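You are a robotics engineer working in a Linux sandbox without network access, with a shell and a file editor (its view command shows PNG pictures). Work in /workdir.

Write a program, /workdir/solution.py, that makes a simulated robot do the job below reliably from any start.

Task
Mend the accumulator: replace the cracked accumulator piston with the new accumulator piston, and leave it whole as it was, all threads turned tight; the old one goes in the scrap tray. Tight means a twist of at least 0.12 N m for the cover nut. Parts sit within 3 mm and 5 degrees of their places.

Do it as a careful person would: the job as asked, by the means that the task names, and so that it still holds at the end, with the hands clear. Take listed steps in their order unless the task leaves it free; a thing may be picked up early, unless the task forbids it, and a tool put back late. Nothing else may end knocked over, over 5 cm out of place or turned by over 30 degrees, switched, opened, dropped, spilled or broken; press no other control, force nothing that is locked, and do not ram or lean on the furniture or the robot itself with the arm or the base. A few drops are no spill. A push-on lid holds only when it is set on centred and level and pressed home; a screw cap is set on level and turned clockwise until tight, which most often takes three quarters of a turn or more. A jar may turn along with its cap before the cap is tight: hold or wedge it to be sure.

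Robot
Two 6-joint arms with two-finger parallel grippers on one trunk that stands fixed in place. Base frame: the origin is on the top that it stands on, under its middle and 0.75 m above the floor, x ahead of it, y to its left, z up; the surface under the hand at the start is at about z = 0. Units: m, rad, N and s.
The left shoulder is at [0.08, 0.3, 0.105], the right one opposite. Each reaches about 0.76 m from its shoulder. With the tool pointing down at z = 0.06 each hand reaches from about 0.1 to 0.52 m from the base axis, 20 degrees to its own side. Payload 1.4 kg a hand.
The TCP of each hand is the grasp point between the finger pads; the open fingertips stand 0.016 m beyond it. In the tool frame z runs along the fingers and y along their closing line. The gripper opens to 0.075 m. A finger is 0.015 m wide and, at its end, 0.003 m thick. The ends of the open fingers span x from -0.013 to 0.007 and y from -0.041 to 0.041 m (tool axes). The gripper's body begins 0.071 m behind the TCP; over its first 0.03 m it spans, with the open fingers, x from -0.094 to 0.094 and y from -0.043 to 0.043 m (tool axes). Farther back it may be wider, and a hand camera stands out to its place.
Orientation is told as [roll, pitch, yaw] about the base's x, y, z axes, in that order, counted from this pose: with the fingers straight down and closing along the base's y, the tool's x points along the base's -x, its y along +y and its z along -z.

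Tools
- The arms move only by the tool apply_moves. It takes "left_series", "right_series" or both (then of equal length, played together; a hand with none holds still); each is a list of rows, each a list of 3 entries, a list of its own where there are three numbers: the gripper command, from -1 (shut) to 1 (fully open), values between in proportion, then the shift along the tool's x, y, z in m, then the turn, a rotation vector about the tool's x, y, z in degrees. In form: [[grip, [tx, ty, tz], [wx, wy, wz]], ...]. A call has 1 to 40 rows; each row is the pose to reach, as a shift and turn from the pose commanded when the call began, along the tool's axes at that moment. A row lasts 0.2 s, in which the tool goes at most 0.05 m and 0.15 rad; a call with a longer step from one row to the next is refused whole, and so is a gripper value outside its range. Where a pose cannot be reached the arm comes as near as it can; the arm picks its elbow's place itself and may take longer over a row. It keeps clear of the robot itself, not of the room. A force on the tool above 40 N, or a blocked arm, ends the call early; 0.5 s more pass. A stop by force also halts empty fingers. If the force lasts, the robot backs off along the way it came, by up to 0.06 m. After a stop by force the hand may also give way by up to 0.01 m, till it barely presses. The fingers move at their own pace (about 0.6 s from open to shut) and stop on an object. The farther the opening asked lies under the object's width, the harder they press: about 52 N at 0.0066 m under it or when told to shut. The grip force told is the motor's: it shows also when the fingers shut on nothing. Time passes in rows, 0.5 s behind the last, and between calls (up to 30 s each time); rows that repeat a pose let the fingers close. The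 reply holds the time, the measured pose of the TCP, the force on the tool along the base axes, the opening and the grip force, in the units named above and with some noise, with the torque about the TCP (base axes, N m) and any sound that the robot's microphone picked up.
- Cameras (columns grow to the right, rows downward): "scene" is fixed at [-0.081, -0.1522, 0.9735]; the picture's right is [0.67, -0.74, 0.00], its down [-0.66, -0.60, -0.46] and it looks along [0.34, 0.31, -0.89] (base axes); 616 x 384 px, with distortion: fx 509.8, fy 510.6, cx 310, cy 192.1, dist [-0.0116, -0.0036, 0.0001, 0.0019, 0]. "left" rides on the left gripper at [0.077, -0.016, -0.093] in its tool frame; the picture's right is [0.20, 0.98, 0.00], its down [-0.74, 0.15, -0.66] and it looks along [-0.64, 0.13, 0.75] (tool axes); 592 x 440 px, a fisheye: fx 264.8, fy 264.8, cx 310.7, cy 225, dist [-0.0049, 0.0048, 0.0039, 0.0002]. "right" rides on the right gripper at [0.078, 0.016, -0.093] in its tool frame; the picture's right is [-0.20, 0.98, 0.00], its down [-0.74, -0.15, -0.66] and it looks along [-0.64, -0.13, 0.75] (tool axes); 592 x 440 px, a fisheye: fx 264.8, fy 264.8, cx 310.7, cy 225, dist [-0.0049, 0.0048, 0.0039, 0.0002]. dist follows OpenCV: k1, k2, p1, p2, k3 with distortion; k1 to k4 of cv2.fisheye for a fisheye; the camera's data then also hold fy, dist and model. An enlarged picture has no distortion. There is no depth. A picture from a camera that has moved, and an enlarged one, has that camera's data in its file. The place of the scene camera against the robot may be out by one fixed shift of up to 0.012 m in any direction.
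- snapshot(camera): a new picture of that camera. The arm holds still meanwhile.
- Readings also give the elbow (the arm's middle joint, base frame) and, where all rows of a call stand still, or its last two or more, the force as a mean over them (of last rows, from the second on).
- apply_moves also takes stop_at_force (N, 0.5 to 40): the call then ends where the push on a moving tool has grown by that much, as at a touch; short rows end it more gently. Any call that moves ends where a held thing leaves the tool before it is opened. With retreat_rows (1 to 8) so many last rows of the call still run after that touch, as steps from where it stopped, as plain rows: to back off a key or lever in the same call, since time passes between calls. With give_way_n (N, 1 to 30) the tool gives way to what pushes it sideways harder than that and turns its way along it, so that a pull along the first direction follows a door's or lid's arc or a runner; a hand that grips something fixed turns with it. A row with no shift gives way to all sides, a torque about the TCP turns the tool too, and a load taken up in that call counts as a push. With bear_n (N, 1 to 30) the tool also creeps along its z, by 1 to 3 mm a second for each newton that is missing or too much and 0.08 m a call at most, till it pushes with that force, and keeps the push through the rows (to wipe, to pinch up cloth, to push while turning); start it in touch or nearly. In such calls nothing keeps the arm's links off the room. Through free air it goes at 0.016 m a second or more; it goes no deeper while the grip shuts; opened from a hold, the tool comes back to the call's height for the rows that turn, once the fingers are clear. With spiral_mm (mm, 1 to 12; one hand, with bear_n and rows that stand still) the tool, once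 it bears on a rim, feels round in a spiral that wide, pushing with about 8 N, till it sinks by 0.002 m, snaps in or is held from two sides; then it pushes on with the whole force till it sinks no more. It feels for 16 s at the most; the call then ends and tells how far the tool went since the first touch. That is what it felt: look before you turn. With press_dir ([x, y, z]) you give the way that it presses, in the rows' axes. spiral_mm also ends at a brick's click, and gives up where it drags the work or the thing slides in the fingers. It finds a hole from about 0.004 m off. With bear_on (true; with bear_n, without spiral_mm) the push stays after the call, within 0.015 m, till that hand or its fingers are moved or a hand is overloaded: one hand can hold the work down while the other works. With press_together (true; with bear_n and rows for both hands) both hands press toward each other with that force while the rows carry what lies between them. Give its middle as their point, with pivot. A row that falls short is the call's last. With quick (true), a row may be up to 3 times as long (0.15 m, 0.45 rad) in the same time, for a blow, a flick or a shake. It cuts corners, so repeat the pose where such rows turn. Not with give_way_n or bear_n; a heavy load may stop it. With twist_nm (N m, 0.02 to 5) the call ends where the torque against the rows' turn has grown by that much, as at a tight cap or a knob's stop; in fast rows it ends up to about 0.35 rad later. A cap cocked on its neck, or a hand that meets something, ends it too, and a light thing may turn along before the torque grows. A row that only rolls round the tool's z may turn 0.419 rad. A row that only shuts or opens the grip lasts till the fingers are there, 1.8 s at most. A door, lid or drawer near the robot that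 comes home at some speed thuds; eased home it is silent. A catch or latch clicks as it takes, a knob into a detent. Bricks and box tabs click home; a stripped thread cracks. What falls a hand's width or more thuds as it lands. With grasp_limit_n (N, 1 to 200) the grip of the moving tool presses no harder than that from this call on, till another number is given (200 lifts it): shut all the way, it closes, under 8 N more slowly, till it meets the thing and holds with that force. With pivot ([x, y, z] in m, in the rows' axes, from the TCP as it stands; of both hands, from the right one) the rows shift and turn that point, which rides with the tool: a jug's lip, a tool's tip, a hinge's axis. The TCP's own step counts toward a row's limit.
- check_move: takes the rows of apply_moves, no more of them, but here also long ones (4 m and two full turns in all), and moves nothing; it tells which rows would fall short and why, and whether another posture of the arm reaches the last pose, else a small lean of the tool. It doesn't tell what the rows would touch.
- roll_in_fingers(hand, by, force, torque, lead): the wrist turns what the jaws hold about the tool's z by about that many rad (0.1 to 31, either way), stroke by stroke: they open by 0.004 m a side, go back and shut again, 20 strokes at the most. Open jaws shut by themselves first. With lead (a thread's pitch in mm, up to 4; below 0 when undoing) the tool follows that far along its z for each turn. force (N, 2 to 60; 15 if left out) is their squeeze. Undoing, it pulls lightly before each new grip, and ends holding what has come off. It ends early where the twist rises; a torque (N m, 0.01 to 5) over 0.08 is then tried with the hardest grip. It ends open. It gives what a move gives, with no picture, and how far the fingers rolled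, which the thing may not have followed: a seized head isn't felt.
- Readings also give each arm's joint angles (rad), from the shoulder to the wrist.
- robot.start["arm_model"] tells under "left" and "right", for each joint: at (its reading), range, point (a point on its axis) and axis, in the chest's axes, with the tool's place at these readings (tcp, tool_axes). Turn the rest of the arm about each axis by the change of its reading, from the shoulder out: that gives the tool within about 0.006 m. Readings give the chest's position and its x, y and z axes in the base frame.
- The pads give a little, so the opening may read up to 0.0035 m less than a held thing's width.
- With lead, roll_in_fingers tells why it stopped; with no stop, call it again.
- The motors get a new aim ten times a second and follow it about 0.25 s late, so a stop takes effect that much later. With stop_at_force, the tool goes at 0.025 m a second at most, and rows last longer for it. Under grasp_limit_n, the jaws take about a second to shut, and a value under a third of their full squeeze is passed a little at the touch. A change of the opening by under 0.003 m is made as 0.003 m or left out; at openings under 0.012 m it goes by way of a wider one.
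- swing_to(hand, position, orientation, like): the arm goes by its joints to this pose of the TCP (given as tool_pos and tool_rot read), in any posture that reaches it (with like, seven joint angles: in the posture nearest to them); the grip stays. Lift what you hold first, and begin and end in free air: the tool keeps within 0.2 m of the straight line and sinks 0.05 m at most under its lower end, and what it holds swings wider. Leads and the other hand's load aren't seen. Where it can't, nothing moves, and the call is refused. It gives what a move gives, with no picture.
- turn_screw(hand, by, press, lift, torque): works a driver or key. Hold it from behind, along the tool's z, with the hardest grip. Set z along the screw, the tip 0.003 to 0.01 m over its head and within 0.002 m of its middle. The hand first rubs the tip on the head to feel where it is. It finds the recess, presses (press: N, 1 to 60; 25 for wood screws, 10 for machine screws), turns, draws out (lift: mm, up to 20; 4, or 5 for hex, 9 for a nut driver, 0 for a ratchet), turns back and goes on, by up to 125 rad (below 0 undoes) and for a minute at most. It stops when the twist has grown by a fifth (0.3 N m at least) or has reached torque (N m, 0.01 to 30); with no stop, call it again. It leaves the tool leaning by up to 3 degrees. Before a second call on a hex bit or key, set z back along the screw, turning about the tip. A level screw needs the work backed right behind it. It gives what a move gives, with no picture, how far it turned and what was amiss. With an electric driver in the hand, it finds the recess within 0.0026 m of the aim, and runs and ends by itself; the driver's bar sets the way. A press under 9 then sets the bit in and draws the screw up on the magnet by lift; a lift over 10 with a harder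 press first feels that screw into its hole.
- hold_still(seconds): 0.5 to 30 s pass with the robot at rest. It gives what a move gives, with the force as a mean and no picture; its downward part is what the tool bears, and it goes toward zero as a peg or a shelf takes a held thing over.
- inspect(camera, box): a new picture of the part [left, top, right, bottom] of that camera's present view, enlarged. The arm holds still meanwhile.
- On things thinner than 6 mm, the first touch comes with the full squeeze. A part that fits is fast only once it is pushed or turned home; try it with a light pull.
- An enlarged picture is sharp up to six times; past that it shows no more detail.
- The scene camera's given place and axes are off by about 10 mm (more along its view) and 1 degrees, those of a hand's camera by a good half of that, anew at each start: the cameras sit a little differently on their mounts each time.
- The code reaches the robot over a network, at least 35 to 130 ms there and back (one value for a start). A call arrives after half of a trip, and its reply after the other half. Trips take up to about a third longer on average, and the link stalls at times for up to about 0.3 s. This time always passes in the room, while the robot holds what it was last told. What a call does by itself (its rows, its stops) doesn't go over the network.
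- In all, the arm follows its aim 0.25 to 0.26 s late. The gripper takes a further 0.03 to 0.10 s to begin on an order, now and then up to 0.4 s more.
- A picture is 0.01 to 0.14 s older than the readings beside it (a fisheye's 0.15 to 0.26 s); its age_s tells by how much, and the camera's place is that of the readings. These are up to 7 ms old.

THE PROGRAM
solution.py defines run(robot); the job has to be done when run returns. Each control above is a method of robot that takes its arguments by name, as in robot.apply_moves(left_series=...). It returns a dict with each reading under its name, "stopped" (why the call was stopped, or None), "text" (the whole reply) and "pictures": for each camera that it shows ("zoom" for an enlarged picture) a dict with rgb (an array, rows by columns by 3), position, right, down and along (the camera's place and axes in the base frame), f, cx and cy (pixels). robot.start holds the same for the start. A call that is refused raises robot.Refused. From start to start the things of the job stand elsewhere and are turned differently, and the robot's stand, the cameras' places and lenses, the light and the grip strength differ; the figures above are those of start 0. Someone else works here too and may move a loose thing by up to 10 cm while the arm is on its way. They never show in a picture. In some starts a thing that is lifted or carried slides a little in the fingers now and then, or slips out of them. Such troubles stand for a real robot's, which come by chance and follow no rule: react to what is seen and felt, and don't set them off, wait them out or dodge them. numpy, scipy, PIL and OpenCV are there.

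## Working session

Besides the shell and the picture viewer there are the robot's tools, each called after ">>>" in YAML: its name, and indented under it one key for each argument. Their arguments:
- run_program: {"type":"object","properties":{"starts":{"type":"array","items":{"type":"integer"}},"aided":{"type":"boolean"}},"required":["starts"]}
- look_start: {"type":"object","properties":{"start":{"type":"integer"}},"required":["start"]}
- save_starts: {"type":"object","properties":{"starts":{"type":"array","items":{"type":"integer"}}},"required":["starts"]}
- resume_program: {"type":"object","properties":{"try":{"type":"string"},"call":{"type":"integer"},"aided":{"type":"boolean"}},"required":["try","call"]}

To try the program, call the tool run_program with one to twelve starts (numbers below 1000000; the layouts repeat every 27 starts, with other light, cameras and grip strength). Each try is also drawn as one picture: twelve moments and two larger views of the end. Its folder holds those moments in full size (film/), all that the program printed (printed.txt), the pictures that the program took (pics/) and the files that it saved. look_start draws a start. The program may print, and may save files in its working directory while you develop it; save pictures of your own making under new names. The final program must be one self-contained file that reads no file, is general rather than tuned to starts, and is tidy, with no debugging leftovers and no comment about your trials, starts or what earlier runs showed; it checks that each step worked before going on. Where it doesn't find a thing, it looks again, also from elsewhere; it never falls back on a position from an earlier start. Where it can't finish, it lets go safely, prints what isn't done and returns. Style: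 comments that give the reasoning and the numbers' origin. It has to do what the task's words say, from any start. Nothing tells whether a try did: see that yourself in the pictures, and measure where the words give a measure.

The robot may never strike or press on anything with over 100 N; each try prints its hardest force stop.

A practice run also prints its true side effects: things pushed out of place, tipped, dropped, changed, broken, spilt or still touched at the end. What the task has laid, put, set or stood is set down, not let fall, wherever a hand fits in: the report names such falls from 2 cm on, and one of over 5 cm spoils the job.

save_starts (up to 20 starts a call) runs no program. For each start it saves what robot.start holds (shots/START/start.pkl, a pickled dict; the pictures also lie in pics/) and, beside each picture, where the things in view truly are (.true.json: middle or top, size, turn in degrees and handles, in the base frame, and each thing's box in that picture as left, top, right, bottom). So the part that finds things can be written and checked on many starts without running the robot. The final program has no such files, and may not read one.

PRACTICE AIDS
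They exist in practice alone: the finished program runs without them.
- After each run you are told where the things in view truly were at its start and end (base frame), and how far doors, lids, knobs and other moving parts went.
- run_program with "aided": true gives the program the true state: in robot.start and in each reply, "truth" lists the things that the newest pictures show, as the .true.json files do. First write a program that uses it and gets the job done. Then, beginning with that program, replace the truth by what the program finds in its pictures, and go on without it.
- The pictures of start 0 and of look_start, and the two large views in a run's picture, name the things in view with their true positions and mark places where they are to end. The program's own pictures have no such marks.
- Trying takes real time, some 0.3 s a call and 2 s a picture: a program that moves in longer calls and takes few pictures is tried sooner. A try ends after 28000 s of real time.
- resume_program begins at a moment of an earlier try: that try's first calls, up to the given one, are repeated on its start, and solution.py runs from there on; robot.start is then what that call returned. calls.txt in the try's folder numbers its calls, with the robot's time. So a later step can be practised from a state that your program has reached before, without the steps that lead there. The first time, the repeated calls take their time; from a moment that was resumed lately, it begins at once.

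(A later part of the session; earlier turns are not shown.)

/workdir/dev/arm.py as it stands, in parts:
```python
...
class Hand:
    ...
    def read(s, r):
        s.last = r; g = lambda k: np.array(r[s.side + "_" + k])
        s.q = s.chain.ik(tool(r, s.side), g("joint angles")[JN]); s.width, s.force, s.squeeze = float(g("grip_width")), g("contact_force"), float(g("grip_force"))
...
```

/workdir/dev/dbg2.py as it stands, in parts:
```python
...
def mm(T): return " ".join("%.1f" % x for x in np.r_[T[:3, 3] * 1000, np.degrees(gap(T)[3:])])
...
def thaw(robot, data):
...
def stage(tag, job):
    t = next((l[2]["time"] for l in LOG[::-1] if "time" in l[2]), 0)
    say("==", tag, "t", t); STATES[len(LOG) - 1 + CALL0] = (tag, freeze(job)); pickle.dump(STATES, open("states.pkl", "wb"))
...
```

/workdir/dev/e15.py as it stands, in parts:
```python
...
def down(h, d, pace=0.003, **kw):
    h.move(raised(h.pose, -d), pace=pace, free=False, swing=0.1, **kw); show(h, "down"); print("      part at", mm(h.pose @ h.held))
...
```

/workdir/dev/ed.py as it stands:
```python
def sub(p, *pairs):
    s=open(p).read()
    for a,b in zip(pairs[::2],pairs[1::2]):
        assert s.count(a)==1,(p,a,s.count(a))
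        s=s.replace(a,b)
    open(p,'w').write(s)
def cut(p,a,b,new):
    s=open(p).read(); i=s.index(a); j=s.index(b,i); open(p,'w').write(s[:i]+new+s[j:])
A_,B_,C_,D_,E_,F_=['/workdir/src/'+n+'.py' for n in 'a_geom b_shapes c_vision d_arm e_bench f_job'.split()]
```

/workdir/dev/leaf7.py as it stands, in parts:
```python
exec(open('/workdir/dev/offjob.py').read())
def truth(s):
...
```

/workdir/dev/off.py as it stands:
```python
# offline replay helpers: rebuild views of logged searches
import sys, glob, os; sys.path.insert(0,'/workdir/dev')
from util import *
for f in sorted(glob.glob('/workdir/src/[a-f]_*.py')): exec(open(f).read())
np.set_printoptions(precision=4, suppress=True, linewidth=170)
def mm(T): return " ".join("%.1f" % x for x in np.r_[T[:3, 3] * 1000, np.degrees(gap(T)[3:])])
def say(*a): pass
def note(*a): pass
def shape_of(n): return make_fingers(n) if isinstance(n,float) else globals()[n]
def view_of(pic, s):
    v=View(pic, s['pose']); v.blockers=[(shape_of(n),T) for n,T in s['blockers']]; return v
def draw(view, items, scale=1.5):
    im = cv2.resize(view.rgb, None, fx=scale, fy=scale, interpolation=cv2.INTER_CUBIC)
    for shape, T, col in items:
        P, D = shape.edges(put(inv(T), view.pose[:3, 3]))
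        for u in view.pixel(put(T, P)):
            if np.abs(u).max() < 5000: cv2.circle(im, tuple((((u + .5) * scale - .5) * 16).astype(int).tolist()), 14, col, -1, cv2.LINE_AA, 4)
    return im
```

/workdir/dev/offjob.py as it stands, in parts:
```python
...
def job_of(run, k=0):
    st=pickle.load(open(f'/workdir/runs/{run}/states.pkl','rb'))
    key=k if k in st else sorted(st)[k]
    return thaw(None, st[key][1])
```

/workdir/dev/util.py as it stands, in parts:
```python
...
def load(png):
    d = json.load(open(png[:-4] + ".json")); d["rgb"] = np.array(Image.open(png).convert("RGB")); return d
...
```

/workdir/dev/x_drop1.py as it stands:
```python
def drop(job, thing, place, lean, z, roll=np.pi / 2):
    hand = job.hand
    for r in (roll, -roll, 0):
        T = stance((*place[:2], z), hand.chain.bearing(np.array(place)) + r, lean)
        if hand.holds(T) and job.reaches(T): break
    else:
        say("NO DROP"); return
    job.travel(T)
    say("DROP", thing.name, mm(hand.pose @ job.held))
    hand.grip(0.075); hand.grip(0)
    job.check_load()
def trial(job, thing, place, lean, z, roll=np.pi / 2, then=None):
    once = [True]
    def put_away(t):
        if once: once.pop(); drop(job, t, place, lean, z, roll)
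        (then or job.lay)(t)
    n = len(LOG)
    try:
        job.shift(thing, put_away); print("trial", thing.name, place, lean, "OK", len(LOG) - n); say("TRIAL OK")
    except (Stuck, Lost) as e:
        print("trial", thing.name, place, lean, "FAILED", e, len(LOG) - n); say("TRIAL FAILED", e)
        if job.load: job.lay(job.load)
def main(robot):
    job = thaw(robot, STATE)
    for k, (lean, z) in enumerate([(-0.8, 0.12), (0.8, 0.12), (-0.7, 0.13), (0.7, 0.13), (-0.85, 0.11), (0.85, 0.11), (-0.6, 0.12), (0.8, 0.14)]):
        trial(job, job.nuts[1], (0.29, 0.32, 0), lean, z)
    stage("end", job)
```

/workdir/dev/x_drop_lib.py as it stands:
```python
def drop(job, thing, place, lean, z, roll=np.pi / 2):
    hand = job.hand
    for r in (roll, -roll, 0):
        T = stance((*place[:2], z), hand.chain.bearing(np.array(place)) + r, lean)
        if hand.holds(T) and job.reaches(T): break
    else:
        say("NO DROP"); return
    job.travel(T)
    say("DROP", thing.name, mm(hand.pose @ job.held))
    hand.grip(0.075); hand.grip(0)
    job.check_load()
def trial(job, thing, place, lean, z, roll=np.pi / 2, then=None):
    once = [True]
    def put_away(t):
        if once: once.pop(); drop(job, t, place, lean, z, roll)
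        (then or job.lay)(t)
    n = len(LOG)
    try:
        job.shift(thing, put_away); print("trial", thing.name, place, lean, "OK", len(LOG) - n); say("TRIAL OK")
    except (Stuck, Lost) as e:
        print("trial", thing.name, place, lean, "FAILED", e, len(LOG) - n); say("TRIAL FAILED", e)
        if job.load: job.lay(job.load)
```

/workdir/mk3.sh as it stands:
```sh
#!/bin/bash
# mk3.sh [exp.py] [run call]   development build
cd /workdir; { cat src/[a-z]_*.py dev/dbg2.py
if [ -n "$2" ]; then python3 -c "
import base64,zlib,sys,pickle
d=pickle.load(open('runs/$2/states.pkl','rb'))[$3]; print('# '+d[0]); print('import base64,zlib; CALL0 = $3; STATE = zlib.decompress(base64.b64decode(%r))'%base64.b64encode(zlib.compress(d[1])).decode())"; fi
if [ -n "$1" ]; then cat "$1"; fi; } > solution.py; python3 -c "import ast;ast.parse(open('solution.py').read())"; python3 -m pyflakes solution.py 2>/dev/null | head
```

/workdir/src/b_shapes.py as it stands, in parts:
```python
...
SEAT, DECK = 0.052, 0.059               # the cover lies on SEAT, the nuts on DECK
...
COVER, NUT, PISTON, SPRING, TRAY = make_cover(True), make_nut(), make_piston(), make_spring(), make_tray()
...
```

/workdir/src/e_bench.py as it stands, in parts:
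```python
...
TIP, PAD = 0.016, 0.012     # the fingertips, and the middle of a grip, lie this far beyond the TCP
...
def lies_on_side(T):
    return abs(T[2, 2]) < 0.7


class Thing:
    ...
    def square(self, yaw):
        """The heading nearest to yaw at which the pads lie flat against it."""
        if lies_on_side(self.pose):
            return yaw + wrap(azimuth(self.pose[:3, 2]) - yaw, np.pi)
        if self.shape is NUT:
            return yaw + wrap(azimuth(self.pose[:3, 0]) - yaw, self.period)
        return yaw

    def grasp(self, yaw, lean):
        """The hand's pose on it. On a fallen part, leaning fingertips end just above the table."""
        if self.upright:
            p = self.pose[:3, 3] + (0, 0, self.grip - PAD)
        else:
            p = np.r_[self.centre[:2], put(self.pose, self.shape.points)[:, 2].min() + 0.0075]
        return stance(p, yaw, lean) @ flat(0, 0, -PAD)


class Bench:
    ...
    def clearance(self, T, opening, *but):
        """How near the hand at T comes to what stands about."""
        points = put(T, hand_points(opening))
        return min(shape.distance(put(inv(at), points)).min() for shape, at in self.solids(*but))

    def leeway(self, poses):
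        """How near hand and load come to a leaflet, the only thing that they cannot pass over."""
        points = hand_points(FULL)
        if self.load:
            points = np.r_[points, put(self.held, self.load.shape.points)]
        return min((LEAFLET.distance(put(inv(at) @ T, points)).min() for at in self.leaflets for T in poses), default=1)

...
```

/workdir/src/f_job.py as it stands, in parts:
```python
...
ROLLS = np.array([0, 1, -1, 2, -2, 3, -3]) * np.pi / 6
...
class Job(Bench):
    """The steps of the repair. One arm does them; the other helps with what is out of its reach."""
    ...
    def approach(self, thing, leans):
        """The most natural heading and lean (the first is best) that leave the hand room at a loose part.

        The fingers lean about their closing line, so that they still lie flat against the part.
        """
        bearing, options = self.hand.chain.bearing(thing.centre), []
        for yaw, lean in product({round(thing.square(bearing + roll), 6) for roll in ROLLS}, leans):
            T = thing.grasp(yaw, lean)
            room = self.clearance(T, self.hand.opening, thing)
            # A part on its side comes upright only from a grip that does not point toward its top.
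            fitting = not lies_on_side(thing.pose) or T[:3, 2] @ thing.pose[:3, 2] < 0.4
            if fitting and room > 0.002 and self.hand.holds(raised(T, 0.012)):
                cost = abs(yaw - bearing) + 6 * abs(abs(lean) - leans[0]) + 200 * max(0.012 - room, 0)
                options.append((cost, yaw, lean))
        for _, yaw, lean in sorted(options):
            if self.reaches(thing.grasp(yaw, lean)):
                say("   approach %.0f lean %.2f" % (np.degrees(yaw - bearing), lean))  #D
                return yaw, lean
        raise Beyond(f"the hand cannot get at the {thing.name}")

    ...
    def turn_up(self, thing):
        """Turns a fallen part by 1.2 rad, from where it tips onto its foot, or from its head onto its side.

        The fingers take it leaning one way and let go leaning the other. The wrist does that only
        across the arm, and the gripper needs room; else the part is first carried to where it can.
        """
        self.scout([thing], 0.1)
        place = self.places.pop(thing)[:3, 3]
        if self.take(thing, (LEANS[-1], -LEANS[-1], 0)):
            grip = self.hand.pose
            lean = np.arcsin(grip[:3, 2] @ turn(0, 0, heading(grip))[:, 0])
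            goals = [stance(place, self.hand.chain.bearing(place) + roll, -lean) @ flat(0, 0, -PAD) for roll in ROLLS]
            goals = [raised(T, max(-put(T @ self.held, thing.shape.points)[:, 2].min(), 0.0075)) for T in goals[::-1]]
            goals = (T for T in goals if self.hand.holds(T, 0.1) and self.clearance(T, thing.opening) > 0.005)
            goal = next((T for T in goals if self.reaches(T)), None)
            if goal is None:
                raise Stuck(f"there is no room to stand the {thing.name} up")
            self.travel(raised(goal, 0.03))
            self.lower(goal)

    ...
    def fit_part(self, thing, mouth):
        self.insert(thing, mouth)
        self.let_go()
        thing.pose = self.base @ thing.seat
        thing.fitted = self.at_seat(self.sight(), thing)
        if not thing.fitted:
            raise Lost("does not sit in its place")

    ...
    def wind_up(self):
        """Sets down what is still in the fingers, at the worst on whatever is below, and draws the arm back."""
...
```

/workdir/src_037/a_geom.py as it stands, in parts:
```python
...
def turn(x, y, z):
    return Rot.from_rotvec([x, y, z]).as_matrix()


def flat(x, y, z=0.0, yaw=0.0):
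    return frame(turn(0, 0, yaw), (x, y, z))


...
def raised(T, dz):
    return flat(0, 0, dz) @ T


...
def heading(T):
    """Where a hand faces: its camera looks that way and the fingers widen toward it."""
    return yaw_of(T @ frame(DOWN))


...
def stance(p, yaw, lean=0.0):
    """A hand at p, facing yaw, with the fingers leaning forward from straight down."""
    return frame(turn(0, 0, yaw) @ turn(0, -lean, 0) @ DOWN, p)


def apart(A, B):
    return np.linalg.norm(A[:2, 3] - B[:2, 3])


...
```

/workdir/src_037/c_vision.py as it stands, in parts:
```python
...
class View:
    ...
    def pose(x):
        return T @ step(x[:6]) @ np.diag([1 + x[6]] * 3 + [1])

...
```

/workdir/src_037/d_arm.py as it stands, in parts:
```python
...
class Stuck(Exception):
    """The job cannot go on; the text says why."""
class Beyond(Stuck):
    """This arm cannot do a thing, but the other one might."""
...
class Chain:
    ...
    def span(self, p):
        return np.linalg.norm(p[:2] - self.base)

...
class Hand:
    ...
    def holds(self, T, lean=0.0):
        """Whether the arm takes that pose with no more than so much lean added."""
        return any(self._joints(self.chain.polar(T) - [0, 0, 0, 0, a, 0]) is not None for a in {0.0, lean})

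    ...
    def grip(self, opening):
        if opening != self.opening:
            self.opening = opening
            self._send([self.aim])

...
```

>>> resume_program:
  try: "037_start38"
  call: 388
  aided: true

```text
start 38: the program ran to its end; ended at 1468 s after 330 calls; force stops 0; side effects: none; picture: runs/039_start38/film.png
truly, at the start (base frame, m): new accumulator piston middle [0.108, 0.1, 0.022], turned -155.0 degrees; accumulator cover middle [0.248, 0.08, 0.067], turned -90.0 degrees; cover nut middle [0.288, 0.08, 0.065], turned -90.0 degrees; cover nut middle [0.208, 0.126, 0.065], turned -90.0 degrees; cover nut middle [0.209, 0.034, 0.065], turned -90.0 degrees; scrap tray top [0.179, -0.069, 0.004], turned 64.0 degrees; pump cover middle [0.31, -0.35, 0.012], turned -90.0 degrees; outer rotor middle [0.2, -0.375, 0.006], turned -90.0 degrees; leaflet middle [0.488, 0.11, 0.133], turned -80.0 degrees; leaflet middle [0.564, -0.52, 0.133], turned -90.0 degrees; pump dowel middle [0.355, -0.555, 0.017], turned -90.0 degrees; pump body middle [0.235, -0.52, 0.018], turned -90.0 degrees; pump dowel middle [0.355, -0.595, 0.017], turned -90.0 degrees; inner rotor middle [0.365, 0.6, 0.028], turned -92.0 degrees; scrap tray middle [0.179, -0.069, 0.014], turned 64.0 degrees; pump screw middle [0.355, -0.635, 0.014], turned -90.0 degrees
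truly, at the end (base frame, m): new accumulator piston middle [0.108, 0.1, 0.022], turned -155.0 degrees; accumulator cover middle [0.248, 0.08, 0.067], turned -90.0 degrees; cover nut middle [0.426, 0.399, 0.006], turned 45.0 degrees; cover nut middle [0.336, 0.326, 0.009], turned 98.0 degrees; cover nut middle [0.326, -0.045, 0.006], turned -144.0 degrees; scrap tray top [0.179, -0.069, 0.004], turned 64.0 degrees; outer rotor middle [0.2, -0.375, 0.006], turned -90.0 degrees; pump cover middle [0.31, -0.35, 0.012], turned -90.0 degrees; pump body middle [0.235, -0.52, 0.018], turned -90.0 degrees; leaflet middle [0.488, 0.11, 0.133], turned -80.0 degrees; pump dowel middle [0.355, -0.555, 0.017], turned -90.0 degrees; inner rotor middle [0.365, 0.6, 0.028], turned -92.0 degrees; pump dowel middle [0.355, -0.595, 0.017], turned -90.0 degrees; leaflet middle [0.564, -0.52, 0.133], turned -90.0 degrees; cross screwdriver middle [0.24, -0.745, 0.015], turned -110.0 degrees; scrap tray middle [0.179, -0.069, 0.014], turned 64.0 degrees
-0.7 FAILED the cover nut did not get there in seven goes 28
For the left arm, the hand cannot get at the cover nut.
For the right arm, the hand cannot get at the cover nut.
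For the left arm, the hand cannot get at the cover nut.
For the right arm, the hand cannot get at the cover nut.
For the left arm, the hand cannot get at the cover nut.
For the right arm, the hand cannot get at the cover nut.
For the left arm, the hand cannot get at the cover nut.
trial cover nut (0.29, 0.32, 0) 0.7 FAILED the cover nut did not get there in seven goes 27
For the left arm, the hand cannot get at the cover nut.
For the right arm, the hand cannot get at the cover nut.
For the left arm, the hand cannot get at the cover nut.
For the right arm, the hand cannot get at the cover nut.
For the left arm, the hand cannot get at the cover nut.
For the right arm, the hand cannot get at the cover nut.
For the left arm, the hand cannot get at the cover nut.
trial cover nut (0.29, 0.32, 0) -0.85 FAILED the cover nut did not get there in seven goes 27
For the left arm, the hand cannot get at the cover nut.
For the right arm, the hand cannot get at the cover nut.
For the left arm, the hand cannot get at the cover nut.
For the right arm, the hand cannot get at the cover nut.
For the left arm, the hand cannot get at the cover nut.
For the right arm, the hand cannot get at the cover nut.
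For the left arm, the hand cannot get at the cover nut.
trial cover nut (0.29, 0.32, 0) 0.85 FAILED the cover nut did not get there in seven goes 27
For the left arm, the hand cannot get at the cover nut.
For the right arm, the hand cannot get at the cover nut.
For the left arm, the hand cannot get at the cover nut.
For the right arm, the hand cannot get at the cover nut.
For the left arm, the hand cannot get at the cover nut.
For the right arm, the hand cannot get at the cover nut.
For the left arm, the hand cannot get at the cover nut.
trial cover nut (0.29, 0.32, 0) -0.6 FAILED the cover nut did not get there in seven goes 27
For the left arm, the hand cannot get at the cover nut.
For the right arm, the hand cannot get at the cover nut.
For the left arm, the hand cannot get at the cover nut.
For the right arm, the hand cannot get at the cover nut.
For the left arm, the hand cannot get at the cover nut.
For the right arm, the hand cannot get at the cover nut.
For the left arm, the hand cannot get at the cover nut.
trial cover nut (0.29, 0.32, 0) 0.8 FAILED the cover nut did not get there in seven goes 27
```

```bash
cd /workdir && head -20 runs/039_start38/printed.txt; grep -v -E 'leeway|set down|held|spot cover nut [0-9]+ 0\.[0-3]|discover' runs/039_start38/trace.txt | cut -c1-170 | sed -n 5,70p; cat dev/offjob.py
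```

```text
The cover nut slipped from the fingers.
trial cover nut (0.29, 0.32, 0) -0.8 OK 72
The cover nut slipped from the fingers.
For the left arm, the hand cannot get at the cover nut.
For the right arm, the hand cannot get at the cover nut.
For the left arm, the hand cannot get at the cover nut.
For the right arm, the hand cannot get at the cover nut.
For the left arm, the hand cannot get at the cover nut.
For the right arm, the hand cannot get at the cover nut.
trial cover nut (0.29, 0.32, 0) 0.8 FAILED the cover nut did not get there in seven goes 95
For the left arm, the hand cannot get at the cover nut.
For the right arm, the hand cannot get at the cover nut.
For the left arm, the hand cannot get at the cover nut.
For the right arm, the hand cannot get at the cover nut.
For the left arm, the hand cannot get at the cover nut.
For the right arm, the hand cannot get at the cover nut.
For the left arm, the hand cannot get at the cover nut.
trial cover nut (0.29, 0.32, 0) -0.7 FAILED the cover nut did not get there in seven goes 28
For the left arm, the hand cannot get at the cover nut.
For the right arm, the hand cannot get at the cover nut.
392          true cover nut [426, 399, 6] 45.0 0
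392          true new accumulator piston [108, 100, 22] -155.0 0
392          true scrap tray [179, -69, 14] 64.0 0
392       spot cover nut 20 0.91/1.00 240.9 287.0 -1.2 0.0 -0.0 114.7
393    approach -1 lean 0.00
395       spot cover nut 15 0.94/1.00 240.7 286.5 -2.8 0.3 -0.8 115.0
397       spot cover nut 5 0.92/1.00 240.8 285.9 -3.5 0.1 -0.8 115.0
402    shut cover nut 0.0142 45.9
403 == put cover nut t 724.0
405 DROP cover nut 291.7 305.2 106.7 -13.5 -58.9 -135.3
406    !! heard: thud
407 == lost cover nut t 732.9
408 == take cover nut t 733.9
412          true cover nut [309, 257, 9] -83.0 102
412       spot cover nut 120 0.48/1.00 295.7 261.7 0.1 -0.1 -0.0 -129.8
412       spot cover nut 120 0.52/1.00 293.8 261.9 11.1 -179.0 -18.9 -0.1
412       spot cover nut 120 0.81/1.00 292.7 254.1 10.2 -65.1 97.1 88.1
412 plan 0.029 [[280.0, 400.0], [265.0, 220.0], [240.0, 285.0]]
413    approach -73 lean 0.60
415       spot cover nut 15 0.87/1.00 292.5 253.2 7.3 -66.0 100.2 87.3
417       spot cover nut 5 0.86/1.00 292.7 250.9 5.9 -65.3 99.9 88.2
422    shut cover nut 0.0177 40.6
435          true cover nut [256, 281, 6] 77.0 0
435       spot cover nut 20 0.91/1.00 241.1 283.4 -1.4 -0.0 -0.0 105.8
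436    approach -9 lean 0.00
438       spot cover nut 15 0.95/1.00 240.9 282.9 -2.8 0.1 -0.7 107.5
440       spot cover nut 5 0.91/1.00 241.3 282.6 -3.3 0.0 -0.8 107.5
445    shut cover nut 0.0142 47.5
446 == put cover nut t 805.6
446 plan 0.029 [[280.0, 400.0], [265.0, 220.0], [240.0, 285.0]]
449          true cover nut [283, 282, 124] 85.0 0
449    place margin 0.047
452          true cover nut [255, 283, 39] 84.0 1
460          true cover nut [254, 285, 6] 85.0 0
460       spot cover nut 15 0.94/1.00 237.5 286.1 -1.5 0.2 -0.6 115.6
460 TRIAL OK
460 == take cover nut t 823.1
464       spot cover nut 20 0.89/1.00 238.7 287.3 -1.4 -0.0 -0.0 115.1
465    approach -1 lean 0.00
467       spot cover nut 15 0.95/1.00 238.7 286.6 -2.7 0.3 -0.7 115.2
469       spot cover nut 5 0.91/1.00 238.9 285.8 -3.4 0.1 -0.8 114.9
472    shut cover nut 0.014 51.2
473 == put cover nut t 841.6
475 DROP cover nut 302.5 320.2 103.8 -46.4 -30.4 116.9
476    !! heard: thud
477 == lost cover nut t 848.9
478 == take cover nut t 849.9
482          true cover nut [336, 326, 9] 98.0 102
482       spot cover nut 20 0.40/1.00 323.0 329.5 0.2 0.0 0.0 110.4
482       spot cover nut 20 0.43/1.00 318.8 332.8 11.4 -165.3 71.0 -0.0
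482       spot cover nut 20 0.83/1.00 313.2 328.5 8.8 25.6 99.1 22.8
482 plan 0.029 [[280.0, 400.0], [265.0, 220.0], [240.0, 285.0]]
492 calibrate 0.99 5.7 -3.7 -2.2 -0.5 0.2 0.4
517    offsets [ 0.014  0.005  0.012  0.037 -0.006  0.046] 222.7 82.3 0.0 0.0 0.0 0.3 misfit [ 0.2 -0.  -0.   0.2  0.3  0.3]
535 leaflet 0.36 386.8 90.0 0.0 0.0 0.0 9.2
535 leaflet 0.25 460.0 -520.0 0.0 0.0 0.0 0.0
535 leaflet 0.13 325.0 -680.0 0.0 0.0 0.0 0.0
535 leaflet 0.02 755.1 461.7 0.0 0.0 0.0 -63.0
535 == take cover nut t 925.7
539       spot cover nut 20 0.40/1.00 325.6 345.0 0.3 -0.0 -0.1 57.0
539       spot cover nut 20 0.45/1.00 326.5 347.0 10.4 90.1 -155.8 -0.1
539       spot cover nut 20 0.77/1.00 314.9 337.6 9.7 24.9 101.0 25.2
539 plan 0.070 [[280.0, 400.0], [265.0, 220.0], [290.0, -190.0]]
540 == take cover nut t 943.9
543       spot cover nut 20 0.53/1.00 321.4 332.2 0.8 0.1 0.0 59.1
543       spot cover nut 20 0.47/1.00 320.0 333.1 11.2 17.7 -179.1 0.0
exec(open('/workdir/dev/off.py').read())
_s=open('/workdir/dev/dbg2.py').read()
exec(_s[_s.index('def freeze'):_s.index('STATES = {}')])
def job_of(run, k=0):
    st=pickle.load(open(f'/workdir/runs/{run}/states.pkl','rb'))
    key=k if k in st else sorted(st)[k]
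    return thaw(None, st[key][1])
```

```bash
cd /workdir && cat > dev/t7.py <<'EOF'
exec(open('/workdir/dev/offjob.py').read())
st=pickle.load(open('runs/039_start38/states.pkl','rb')); print([(k,v[0]) for k,v in st.items()][:12])
job=job_of('039_start38',535); job.hand=job.hands[0]
thing=job.nuts[1]; print(mm(thing.pose), thing.pose[:3,2], [mm(T) for T in job.leaflets])
bearing=job.hand.chain.bearing(thing.centre); print('bearing',np.degrees(bearing), job.hand.chain.span(thing.centre))
for yaw, lean in product({round(thing.square(bearing + roll), 6) for roll in ROLLS}, (0.6,-0.6,0)):
    T = thing.grasp(yaw, lean)
    print(np.degrees(yaw-bearing).round(), lean, 'room %.3f'%job.clearance(T, 0.036, thing), 'fit %.2f'%(T[:3, 2] @ thing.pose[:3, 2]), job.hand.holds(raised(T,0.012)), 'leeway %.3f'%job.leeway([T]))
EOF
python3 dev/t7.py; python3 - <<'EOF'
import pickle
L=pickle.load(open('/workdir/runs/039_start38/log.pkl','rb'))
for i in range(482-388,490-388): print(i+388, L[i][0], L[i][2].get('text','')[:300] if L[i][0]=='check_move' else '')
EOF
```

```text
[(388, 'take cover nut'), (403, 'put cover nut'), (407, 'lost cover nut'), (408, 'take cover nut'), (446, 'put cover nut'), (460, 'take cover nut'), (473, 'put cover nut'), (477, 'lost cover nut'), (478, 'take cover nut'), (535, 'take cover nut'), (540, 'take cover nut'), (544, 'take cover nut')]
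313.2 328.5 8.8 25.6 99.1 22.8 [ 0.9802  0.0224 -0.1968] ['386.8 90.0 0.0 0.0 0.0 9.2', '460.0 -520.0 0.0 0.0 0.0 0.0', '325.0 -680.0 0.0 0.0 0.0 0.0']
bearing 6.3181571454692005 0.2603606709371984
-5.0 0.6 room 0.016 fit 0.72 True leeway 0.018
-5.0 -0.6 room -0.033 fit -0.39 True leeway -0.033
-5.0 0 room -0.015 fit 0.20 True leeway -0.015
175.0 0.6 room -0.033 fit -0.39 True leeway -0.033
175.0 -0.6 room 0.016 fit 0.72 True leeway 0.018
175.0 0 room -0.015 fit 0.20 True leeway -0.015
482 inspect 
483 apply_moves 
484 check_move every row is in reach
485 apply_moves 
486 swing_to 
487 apply_moves 
488 inspect 
489 apply_moves 
```

```bash
cd /workdir && python3 - <<'EOF'
exec(open('/workdir/dev/ed.py').read())
sub(F_, '''            # A part on its side comes upright only from a grip that does not point toward its top.
            fitting = not lies_on_side(thing.pose) or T[:3, 2] @ thing.pose[:3, 2] < 0.4
            if fitting and room > 0.002 and self.hand.holds(raised(T, 0.012)):
                cost = abs(yaw - bearing) + 6 * abs(abs(lean) - leans[0]) + 200 * max(0.012 - room, 0)
                options.append((cost, yaw, lean))
''','''            if room > 0.002 and self.hand.holds(raised(T, 0.012)):
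                cost = abs(yaw - bearing) + 6 * abs(abs(lean) - leans[0]) + 200 * max(0.012 - room, 0)
                options.append((cost + 10 * thing.head_first(T), yaw, lean))
''',
'''            lean = np.arcsin(grip[:3, 2] @ turn(0, 0, heading(grip))[:, 0])
            goals = [stance(place, self.hand.chain.bearing(place) + roll, -lean) @ flat(0, 0, -PAD) for roll in ROLLS]
''','''            lean = np.arcsin(grip[:3, 2] @ turn(0, 0, heading(grip))[:, 0]) * (1 if thing.head_first(grip) else -1)
            goals = [stance(place, self.hand.chain.bearing(place) + roll, lean) @ flat(0, 0, -PAD) for roll in ROLLS]
''', "            grip = self.hand.pose\n", "            grip = self.hand.pose\n")
sub(E_, '''    def grasp(self, yaw, lean):
''','''    def head_first(self, T):
        """Whether it lies with its top where the fingers of a hand at T point: then they would turn it head down."""
        return lies_on_side(self.pose) and T[:3, 2] @ self.pose[:3, 2] > 0.4

    def grasp(self, yaw, lean):
''')
EOF
./mk3.sh dev/x_drop1.py 037_start38 388
```

```text
(no output)
```

>>> resume_program:
  try: "037_start38"
  call: 388
  aided: true

```text
start 38: the program ran to its end; ended at 1651 s after 606 calls; force stops 0; side effects: none; picture: runs/040_start38/film.png
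truly, at the start (base frame, m): new accumulator piston middle [0.108, 0.1, 0.022], turned -155.0 degrees; accumulator cover middle [0.248, 0.08, 0.067], turned -90.0 degrees; cover nut middle [0.288, 0.08, 0.065], turned -90.0 degrees; cover nut middle [0.208, 0.126, 0.065], turned -90.0 degrees; cover nut middle [0.209, 0.034, 0.065], turned -90.0 degrees; scrap tray top [0.179, -0.069, 0.004], turned 64.0 degrees; pump cover middle [0.31, -0.35, 0.012], turned -90.0 degrees; outer rotor middle [0.2, -0.375, 0.006], turned -90.0 degrees; leaflet middle [0.488, 0.11, 0.133], turned -80.0 degrees; leaflet middle [0.564, -0.52, 0.133], turned -90.0 degrees; pump dowel middle [0.355, -0.555, 0.017], turned -90.0 degrees; pump body middle [0.235, -0.52, 0.018], turned -90.0 degrees; pump dowel middle [0.355, -0.595, 0.017], turned -90.0 degrees; inner rotor middle [0.365, 0.6, 0.028], turned -92.0 degrees; scrap tray middle [0.179, -0.069, 0.014], turned 64.0 degrees; pump screw middle [0.355, -0.635, 0.014], turned -90.0 degrees
truly, at the end (base frame, m): new accumulator piston middle [0.108, 0.1, 0.022], turned -155.0 degrees; accumulator cover middle [0.248, 0.08, 0.067], turned -90.0 degrees; cover nut middle [0.426, 0.399, 0.006], turned 45.0 degrees; cover nut middle [0.257, 0.284, 0.006], turned -36.0 degrees; cover nut middle [0.326, -0.045, 0.006], turned -144.0 degrees; scrap tray top [0.179, -0.069, 0.004], turned 64.0 degrees; outer rotor middle [0.2, -0.375, 0.006], turned -90.0 degrees; pump cover middle [0.31, -0.35, 0.012], turned -90.0 degrees; pump body middle [0.235, -0.52, 0.018], turned -90.0 degrees; pump dowel middle [0.355, -0.555, 0.017], turned -90.0 degrees; leaflet middle [0.488, 0.11, 0.133], turned -80.0 degrees; pump dowel middle [0.355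, -0.595, 0.017], turned -90.0 degrees; inner rotor middle [0.365, 0.6, 0.028], turned -92.0 degrees; scrap tray middle [0.179, -0.069, 0.014], turned 64.0 degrees; leaflet middle [0.564, -0.52, 0.133], turned -90.0 degrees; cross screwdriver middle [0.24, -0.745, 0.015], turned -110.0 degrees
The cover nut slipped from the fingers.
trial cover nut (0.29, 0.32, 0) -0.8 OK 70
The cover nut slipped from the fingers.
trial cover nut (0.29, 0.32, 0) 0.8 OK 69
The cover nut slipped from the fingers.
trial cover nut (0.29, 0.32, 0) -0.7 OK 69
The cover nut slipped from the fingers.
trial cover nut (0.29, 0.32, 0) 0.7 OK 72
The cover nut slipped from the fingers.
trial cover nut (0.29, 0.32, 0) -0.85 OK 74
The cover nut slipped from the fingers.
trial cover nut (0.29, 0.32, 0) 0.85 OK 89
The cover nut slipped from the fingers.
trial cover nut (0.29, 0.32, 0) -0.6 OK 73
The cover nut slipped from the fingers.
trial cover nut (0.29, 0.32, 0) 0.8 OK 90
```

```bash
cd /workdir && grep -E 'DROP|true cover nut.* (1[0-9][0-9]|[2-9][0-9])$|approach|TRIAL|!!' runs/040_start38/trace.txt | cut -c1-120 | tr '\n' ';' | sed 's/  */ /g; s/TRIAL OK;/OK\n/g'
```

```text
393 approach -1 lean 0.00;405 DROP cover nut 290.4 305.9 105.3 -13.9 -57.8 -135.6;406 !! heard: thud;412 true cover nut [303, 257, 9] -94.0 102;413 approach -87 lean 0.60;436 approach -11 lean 0.00;458 OK
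463 approach -1 lean 0.00;473 DROP cover nut 302.7 321.6 104.3 -46.0 -29.9 117.3;474 !! heard: thud;480 true cover nut [306, 311, 9] 113.0 102;481 approach 12 lean 0.60;505 approach -0 lean 0.00;527 OK
532 approach -1 lean 0.00;545 DROP cover nut 291.2 308.2 113.6 -12.3 -50.8 -137.2;546 !! heard: thud;552 true cover nut [299, 254, 9] 2.0 102;553 approach -80 lean 0.60;574 approach -2 lean 0.00;596 OK
601 approach -2 lean 0.00;611 DROP cover nut 288.2 332.0 113.5 10.0 51.0 -137.0;612 !! heard: thud;618 true cover nut [292, 384, 9] -8.0 102;619 approach 66 lean -0.60;646 approach 3 lean 0.00;668 OK
673 approach -1 lean 0.00;685 DROP cover nut 291.1 304.0 96.5 -48.1 10.9 32.4;686 !! heard: thud;693 approach -26 lean 0.12;720 approach -1 lean 0.00;742 OK
747 approach -1 lean 0.00;757 DROP cover nut 302.4 321.9 93.6 -22.9 -45.0 60.8;758 !! heard: thud;764 true cover nut [357, 325, 6] -146.0 180;765 approach -66 lean 0.60;785 true cover nut [258, 284, 9] 169.0 102;786 approach -89 lean 0.60;809 approach 2 lean 0.00;831 OK
836 approach -1 lean 0.00;847 DROP cover nut 289.9 309.3 104.7 -10.3 -43.9 -139.9;848 !! heard: thud;855 approach -22 lean 0.12;882 approach -1 lean 0.00;904 OK
909 approach -1 lean 0.00;919 DROP cover nut 302.7 320.5 123.0 47.8 -24.3 -108.1;920 !! heard: thud;926 true cover nut [373, 327, 6] -143.0 180;927 approach -70 lean 0.60;947 true cover nut [250, 282, 8] 178.0 101;948 approach 88 lean -0.60;972 approach 7 lean 0.00;994 OK
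```

```bash
cd /workdir && grep -l "left the tool" runs/*/trace.txt runs/*/printed.txt 2>/dev/null; ls runs/022_start9; grep -n -B14 -A6 "left the tool" runs/022_start9/trace.txt | cut -c1-200 | head -50; echo; for r in runs/029_* runs/037_*; do echo -n "$r: "; grep ' held ' $r/trace.txt | awk '{printf "%s:%s ", $3, $(NF-3)}' | sed 's/cover:\(-\?[0-9]*\.[0-9]\) /c\1 /g; s/spring:/s/g; s/new:/N/g; s/cracked:/O/g'; echo; done
```

```text
runs/022_start9/trace.txt
calls.txt
film
film.png
log.pkl
pics
printed.txt
solution.py
states.pkl
trace.txt
154-198       sight 0.58/0.74 0.1 -0.2 0.1 0.1 -0.0 -0.0
155-198       seat cover nut 0.83/1.00 -0.1 -0.2 7.0 0.0 0.0 -1.9
156-199    down [-0.3  0.3 -0.3]
157-200    shut cover nut 0.0141 58.3
158-202    pull 0.4
159-206          true cover nut [201, 48, 72] -137.0 0
160-206       sight 0.60/0.73 -0.5 0.5 -0.3 0.1 0.1 0.0
161-206       seat cover nut 0.93/1.00 -0.1 -0.1 7.7 0.0 0.0 -1.5
162-207    down [-0.1  0.6  0.2]
163-208    shut cover nut 0.0141 57.8
164-210    pull 7.2
165-211 == put cover nut t 382.1
166-213          true cover nut [293, 342, 121] 37.0 2
167-213    place bare 1.00
168:215    !! stopped in row 11 (left hand): the held thing left the tool; the commanded pose is now the measured one
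169-215 == slipped cover nut t 389.6
170-220          true cover nut [310, 331, 6] 99.0 180
171-220       sight 0.70/0.97 -1.2 -0.9 2.3 0.1 0.0 0.1
172-220       seat cover nut 0.03/0.53 0.3 -0.1 -0.2 0.0 0.1 -14.4
173-220 == take cover nut t 398.2
174-224       spot cover nut 20 0.69/1.00 312.3 327.1 1.3 -0.1 -0.1 152.8

runs/029_start35: c20.7 c18.8 c18.9 c27.5 s29.2 O43.0 
runs/029_start38: 
runs/029_start46: c20.2 c19.0 c19.7 c28.7 s25.3 O42.4 N41.4 N41.4 N41.4 N42.5 s27.3 s27.6 s30.1 c28.1 c28.1 c28.1 c19.4 c19.5 c19.8 c19.6 c19.5 c19.6 c20.5 c20.5 c20.3 c21.1 c20.5 c20.5 
runs/037_start32: c18.8 c19.3 c19.9 c25.8 s28.6 O42.9 N42.1 N42.3 N42.4 N40.4 s29.4 s29.4 s29.4 s32.1 c26.0 c26.0 c25.9 c18.4 c19.4 c18.5 c18.5 c19.7 c20.7 c21.2 c21.0 c20.4 c20.4 c19.8 c20.4 c20.3 
runs/037_start35: c22.4 c19.9 c19.0 c26.6 s27.7 O43.4 N42.6 N42.6 N40.7 s28.3 s28.1 s27.8 c26.7 c26.8 c26.7 c19.7 c20.4 c21.9 c19.8 c20.5 c19.9 c20.3 c20.3 c19.0 c19.2 c19.3 c19.6 c19.1 c20.3 
runs/037_start37: c18.1 c21.6 c19.4 c25.6 s26.9 O40.9 N42.2 N42.6 N42.5 N42.6 N39.9 s26.3 s26.3 s29.0 c27.2 c27.1 c27.2 c27.2 c20.1 c20.0 c20.8 c20.6 c20.0 c20.6 c20.1 c20.6 c20.4 c20.8 c20.5 c19.7 c20.2 c19.2 c19.4 c20.0 c20.0 c20.1 
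runs/037_start38: c19.3 c18.8 c19.9 c26.1 s28.3 O42.1 N41.8 N41.6 N41.6 N41.5 N40.1 s30.4 s30.4 s30.4 s30.4 s28.7 c26.3 c26.4 c26.3 c26.3 c19.2 c19.1 c19.5 c19.6 c18.9 c19.8 c18.8 c18.7 c18.3 
runs/037_start39: c18.1 c18.7 c19.0 c27.2 s27.9 O43.5 N42.7 N42.7 N42.9 N42.7 N42.4 s27.5 s27.5 s27.5 s26.6 c26.6 c26.6 c26.5 c20.1 c20.2 c19.5 c20.2 c20.5 c19.5 c20.5 c20.5 c19.6 c19.6 c19.4 c20.3 c20.5 c20.4 c19.6 c20.1 c18.2 c18.2 c18.1 c18.8 c17.8 
runs/037_start63: c19.2 c19.9 c21.2 c25.5 s26.5 O40.9 N37.3 N37.2 N62.3 s28.0 s28.1 s28.1 s31.1 c27.2 c27.2 c27.2 c27.2 c27.1 c17.7 c17.4 c17.4 c17.3 c17.4 c17.1 c18.8 c18.8 c19.3 c18.7 c18.6 c20.2 c20.3 c20.3 c20.3 c20.2 
```

```bash
cd /workdir && awk '/== take new piston/,/== take spring/' runs/037_start63/trace.txt | cut -c1-170 | tail -42; grep -c "slid" runs/0[12][0-9]_*/trace.txt 2>/dev/null | grep -v ':0' | head
```

```text
483 == take new piston t 855.5
485       leeway 0.00/0.91 0.0 3.0 96.9 0.0 0.0 0.0
487       spot new piston 20 0.82/1.00 162.8 -160.1 2.9 -0.1 0.2 -0.0
488    approach -0 lean 0.12
488       leeway 0.00/1.00 0.0 3.0 137.6 0.0 0.0 0.0
491       spot new piston 15 0.90/1.00 162.0 -160.4 0.7 0.2 0.2 -0.0
494       spot new piston 5 0.92/0.98 161.2 -161.6 0.8 0.4 0.2 -0.0
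499    shut new piston 0.0148 57.6
500 == put new piston t 882.7
501       leeway 0.00/0.98 0.0 3.0 130.3 0.0 0.0 0.0
503          true new accumulator piston [188, -6, 120] -26.0 1
503       sight 0.75/0.77 -0.1 1.2 0.7 -0.0 -0.2 -0.0
503       held new piston 0.65/0.68 2.8 0.0 37.3 -4.4 5.7 -77.0
507          true new accumulator piston [188, -5, 79] -26.0 1
507       sight 0.76/0.75 -0.3 -0.8 -0.2 -0.0 0.1 0.0
507       held new piston 0.70/0.74 2.7 0.0 37.2 -4.4 5.4 -77.0
507    off [-0.2 -0.4  1. ]
508    entered to 5.8 [0.0, 0.1, 1.4]
510          true new accumulator piston [187, -3, 50] -26.0 0
510       sight 0.74/0.84 -0.1 0.4 0.1 -0.1 0.2 0.1
510       held new piston 0.26/0.00 5.6 -0.1 62.3 -4.6 6.2 -77.0
510    above its seat -0.2 [0.9, -2.5, 6.8]
514       sight 0.82/0.98 -2.2 1.8 0.7 0.1 0.3 0.1
514       seat new piston 0.82/1.00 -0.1 -0.2 -0.3 0.1 -0.0 0.0
514 == take spring t 902.6
```

```bash
cd /workdir && cat dev/x_drop_lib.py - > dev/x_drop2.py <<'EOF'
def main(robot):
    job = thaw(robot, STATE)
    b, t = job.base[:3, 3], job.tray.pose[:3, 3]
    trial(job, job.nuts[1], b + (0.012, 0.02, 0), 0, 0.118, 0)
    trial(job, job.cover, (0.27, 0.38, 0), 0, 0.125, 0)
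    trial(job, job.spring, (0.27, 0.22, 0), 0, 0.126, 0)
    trial(job, job.spring, (0.27, 0.22, 0), 0.6, 0.126)
    trial(job, job.spring, b + (0.0, 0.04, 0), 0, 0.126, 0)
    trial(job, job.nuts[1], b + (0.0, 0.045, 0), 0, 0.118, 0)
    trial(job, job.old, t + (0.03, 0.11, 0) * np.array([1, -1, 1]), 0, 0.14, 0, job.scrap)
    trial(job, job.new, (0.2, 0.2, 0), 0, 0.14, 0, lambda part: job.fit_part(part, SEAT))
    stage("end", job)
EOF
./mk3.sh dev/x_drop2.py 037_start38 388
```

```text
(no output)
```

>>> resume_program:
  try: "037_start38"
  call: 388
  aided: true

```text
start 38: the program ran to its end; ended at 1600 s after 578 calls; force stops 0; side effects: none; picture: runs/041_start38/film.png
truly, at the start (base frame, m): new accumulator piston middle [0.108, 0.1, 0.022], turned -155.0 degrees; accumulator cover middle [0.248, 0.08, 0.067], turned -90.0 degrees; cover nut middle [0.288, 0.08, 0.065], turned -90.0 degrees; cover nut middle [0.208, 0.126, 0.065], turned -90.0 degrees; cover nut middle [0.209, 0.034, 0.065], turned -90.0 degrees; scrap tray top [0.179, -0.069, 0.004], turned 64.0 degrees; pump cover middle [0.31, -0.35, 0.012], turned -90.0 degrees; outer rotor middle [0.2, -0.375, 0.006], turned -90.0 degrees; leaflet middle [0.488, 0.11, 0.133], turned -80.0 degrees; leaflet middle [0.564, -0.52, 0.133], turned -90.0 degrees; pump dowel middle [0.355, -0.555, 0.017], turned -90.0 degrees; pump body middle [0.235, -0.52, 0.018], turned -90.0 degrees; pump dowel middle [0.355, -0.595, 0.017], turned -90.0 degrees; inner rotor middle [0.365, 0.6, 0.028], turned -92.0 degrees; scrap tray middle [0.179, -0.069, 0.014], turned 64.0 degrees; pump screw middle [0.355, -0.635, 0.014], turned -90.0 degrees
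truly, at the end (base frame, m): new accumulator piston middle [0.235, 0.08, 0.05], turned -130.0 degrees; narrow spring middle [0.27, 0.239, 0.015], turned 15.0 degrees; accumulator cover middle [0.299, 0.412, 0.015], turned -13.0 degrees; cover nut middle [0.28, 0.284, 0.006], turned 86.0 degrees; cover nut middle [0.326, -0.045, 0.006], turned -144.0 degrees; cracked accumulator piston middle [0.181, -0.069, 0.026], turned -109.0 degrees; scrap tray top [0.179, -0.069, 0.004], turned 64.0 degrees; scrap tray middle [0.179, -0.069, 0.014], turned 64.0 degrees; outer rotor middle [0.2, -0.375, 0.006], turned -90.0 degrees; pump cover middle [0.31, -0.35, 0.012], turned -90.0 degrees; pump body middle [0.235, -0.52, 0.018], turned -90.0 degrees; leaflet middle [0.488, 0.11, 0.133], turned -80.0 degrees; pump dowel middle [0.355, -0.555, 0.017], turned -90.0 degrees; pump dowel middle [0.355, -0.595, 0.017], turned -90.0 degrees; leaflet middle [0.564, -0.52, 0.133], turned -90.0 degrees; cross screwdriver middle [0.24, -0.745, 0.015], turned -110.0 degrees
The cover nut slipped from the fingers.
trial cover nut [0.2347 0.1023 0.    ] 0 OK 95
The cover slipped from the fingers.
trial cover (0.27, 0.38, 0) 0 OK 46
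The spring slipped from the fingers.
trial spring (0.27, 0.22, 0) 0 OK 66
The spring slipped from the fingers.
trial spring (0.27, 0.22, 0) 0.6 OK 113
The spring slipped from the fingers.
trial spring [0.2227 0.1223 0.    ] 0 OK 104
The cover nut slipped from the fingers.
trial cover nut [0.2227 0.1273 0.    ] 0 OK 74
trial cracked piston [ 0.199  -0.1766 -0.0027] 0 OK 31
The new piston slipped from the fingers.
trial new piston (0.2, 0.2, 0) 0 OK 49
```

```bash
cd /workdir && grep -E 'DROP|true (cover nut|narrow|accumulator cover|new).*|approach|TRIAL|!!|relay' runs/041_start38/trace.txt | awk '!/true/ || prev ~ /thud|DROP|approach/ {print} {prev=$0}' | cut -c1-120 | tr '\n' ';' | sed 's/  */ /g; s/TRIAL OK;/OK\n/g'
```

```text
393 approach -1 lean 0.00;403 DROP cover nut 233.6 101.7 98.1 -0.7 -0.1 71.1;410 true cover nut [305, 126, 6] 12.0 180;411 approach -62 lean 0.60;436 true cover nut [259, 285, 8] -7.0 101;437 approach -81 lean 0.60;460 true cover nut [254, 281, 6] 56.0 0;461 approach -28 lean 0.00;472 true cover nut [282, 282, 123] 85.0 0;483 OK
498 DROP cover 268.7 381.6 96.6 0.5 -0.3 74.6;499 !! heard: thud;505 true accumulator cover [287, 394, 15] -15.0 0;506 approach -0 lean 0.00;519 true accumulator cover [300, 412, 125] -13.0 0;529 OK
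543 DROP spring 268.9 220.1 99.6 -0.3 0.3 32.3;544 !! heard: thud;550 true narrow spring [323, 132, 12] 25.0 90;551 approach -29 lean 0.60;572 true narrow spring [288, 236, 15] 79.0 0;573 approach 0 lean 0.00;585 true narrow spring [281, 217, 122] 74.0 0;595 OK
600 approach 0 lean 0.00;612 DROP spring 275.3 233.0 101.6 35.4 -4.6 -25.5;619 true narrow spring [283, 221, 12] 156.0 90;620 approach 89 lean 0.00;641 true narrow spring [282, 214, 12] -22.0 90;642 approach -87 lean 0.00;663 true narrow spring [275, 219, 12] -22.0 90;664 approach -92 lean 0.60;686 true narrow spring [284, 234, 15] 154.0 0;687 approach -0 lean 0.00;698 true narrow spring [281, 218, 121] 149.0 0;708 OK
713 approach 0 lean 0.00;723 DROP spring 222.9 120.5 98.6 0.9 -2.0 -144.0;730 true narrow spring [250, 145, 15] -174.0 102;731 approach 118 lean 0.00;745 true narrow spring [148, 192, 12] -24.0 90;746 approach 31 lean 0.00;768 true narrow spring [277, 219, 12] 158.0 90;769 approach -91 lean 0.60;789 true narrow spring [287, 231, 15] 5.0 180;790 approach -0 lean 0.00;802 true narrow spring [281, 217, 120] 1.0 180;812 OK
817 approach -1 lean 0.00;827 DROP cover nut 223.3 126.3 98.5 -0.4 -0.7 73.3;832 true cover nut [293, 195, 6] -63.0 180;837 approach -7 lean 0.60;861 true cover nut [279, 272, 6] 115.0 0;862 approach 33 lean 0.00;875 true cover nut [281, 283, 122] 86.0 1;886 OK
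900 NO DROP;917 OK
922 approach -0 lean 0.00;932 DROP new piston 199.3 200.1 96.4 -0.1 1.0 43.2;933 !! heard: thud;939 true new accumulator piston [211, 198, 22] -112.0 0;940 approach 0 lean 0.00;951 true new accumulator piston [234, 80, 121] -130.0 0;966 OK
```

```bash
cd /workdir && python3 - <<'EOF'
exec(open('/workdir/dev/ed.py').read())
sub(E_, '''        """Whether it lies with its top where the fingers of a hand at T point: then they would turn it head down."""
        return lies_on_side(self.pose) and T[:3, 2] @ self.pose[:3, 2] > 0.4
''','''        """Whether it is a nut that lies with its top where the fingers at T point: they would turn it head down."""
        return self.shape is NUT and lies_on_side(self.pose) and T[:3, 2] @ self.pose[:3, 2] > 0.4
''')
EOF
cat > dev/x_relay.py <<'EOF'
def main(robot):
    job = thaw(robot, STATE)
    ho, ap, ins = Job.hold_over, Job.approach, Job.insert
    def hold_over(self, place, yaws=None):
        if self.hand is self.main and self.load is self.old and apart(place, self.tray.pose) < 0.03: raise Beyond("(forced) tray")
        return ho(self, place, yaws)
    p0 = job.new.pose.copy()
    def approach(self, thing, leans):
        if self.hand is self.main and thing is self.new and apart(thing.pose, p0) < 0.02: raise Beyond("(forced) new")
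        return ap(self, thing, leans)
    def insert(self, thing, *a):
        if thing is self.nuts[1]: raise Stuck("(forced)")
        return ins(self, thing, *a)
    Job.hold_over, Job.approach, Job.insert = hold_over, approach, insert
    steps = job.steps()[4:]
    for k, (name, action) in enumerate(steps):
        try: action()
        except (Stuck, Lost, robot.Refused) as trouble:
            print(f"Stopped while {name}: {trouble}."); break
    job.wind_up(); stage("end", job)
EOF
./mk3.sh dev/x_relay.py 037_start38 388
```

```text
(no output)
```

>>> resume_program:
  try: "037_start38"
  call: 388
  aided: true

```text
start 38: the program ran to its end; ended at 1397 s after 453 calls; force stops 0; side effects: none; picture: runs/042_start38/film.png
truly, at the start (base frame, m): new accumulator piston middle [0.108, 0.1, 0.022], turned -155.0 degrees; accumulator cover middle [0.248, 0.08, 0.067], turned -90.0 degrees; cover nut middle [0.288, 0.08, 0.065], turned -90.0 degrees; cover nut middle [0.208, 0.126, 0.065], turned -90.0 degrees; cover nut middle [0.209, 0.034, 0.065], turned -90.0 degrees; scrap tray top [0.179, -0.069, 0.004], turned 64.0 degrees; pump cover middle [0.31, -0.35, 0.012], turned -90.0 degrees; outer rotor middle [0.2, -0.375, 0.006], turned -90.0 degrees; leaflet middle [0.488, 0.11, 0.133], turned -80.0 degrees; leaflet middle [0.564, -0.52, 0.133], turned -90.0 degrees; pump dowel middle [0.355, -0.555, 0.017], turned -90.0 degrees; pump body middle [0.235, -0.52, 0.018], turned -90.0 degrees; pump dowel middle [0.355, -0.595, 0.017], turned -90.0 degrees; inner rotor middle [0.365, 0.6, 0.028], turned -92.0 degrees; scrap tray middle [0.179, -0.069, 0.014], turned 64.0 degrees; pump screw middle [0.355, -0.635, 0.014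], turned -90.0 degrees
truly, at the end (base frame, m): accumulator cover middle [0.248, 0.079, 0.067], turned -90.0 degrees; cover nut middle [0.305, 0.378, 0.006], turned 49.0 degrees; cover nut middle [0.326, -0.045, 0.006], turned -144.0 degrees; scrap tray top [0.179, -0.069, 0.004], turned 64.0 degrees; outer rotor middle [0.2, -0.375, 0.006], turned -90.0 degrees; pump cover middle [0.31, -0.35, 0.012], turned -90.0 degrees; pump body middle [0.235, -0.52, 0.018], turned -90.0 degrees; pump dowel middle [0.355, -0.555, 0.017], turned -90.0 degrees; pump dowel middle [0.355, -0.595, 0.017], turned -90.0 degrees; inner rotor middle [0.365, 0.6, 0.028], turned -92.0 degrees; leaflet middle [0.564, -0.52, 0.133], turned -90.0 degrees; leaflet middle [0.488, 0.11, 0.133], turned -80.0 degrees; cross screwdriver middle [0.24, -0.745, 0.015], turned -110.0 degrees; scrap tray middle [0.179, -0.069, 0.014], turned 64.0 degrees
For the left arm, (forced) tray.
For the left arm, (forced) new.
Stopped while tightening a cover nut: (forced).
```

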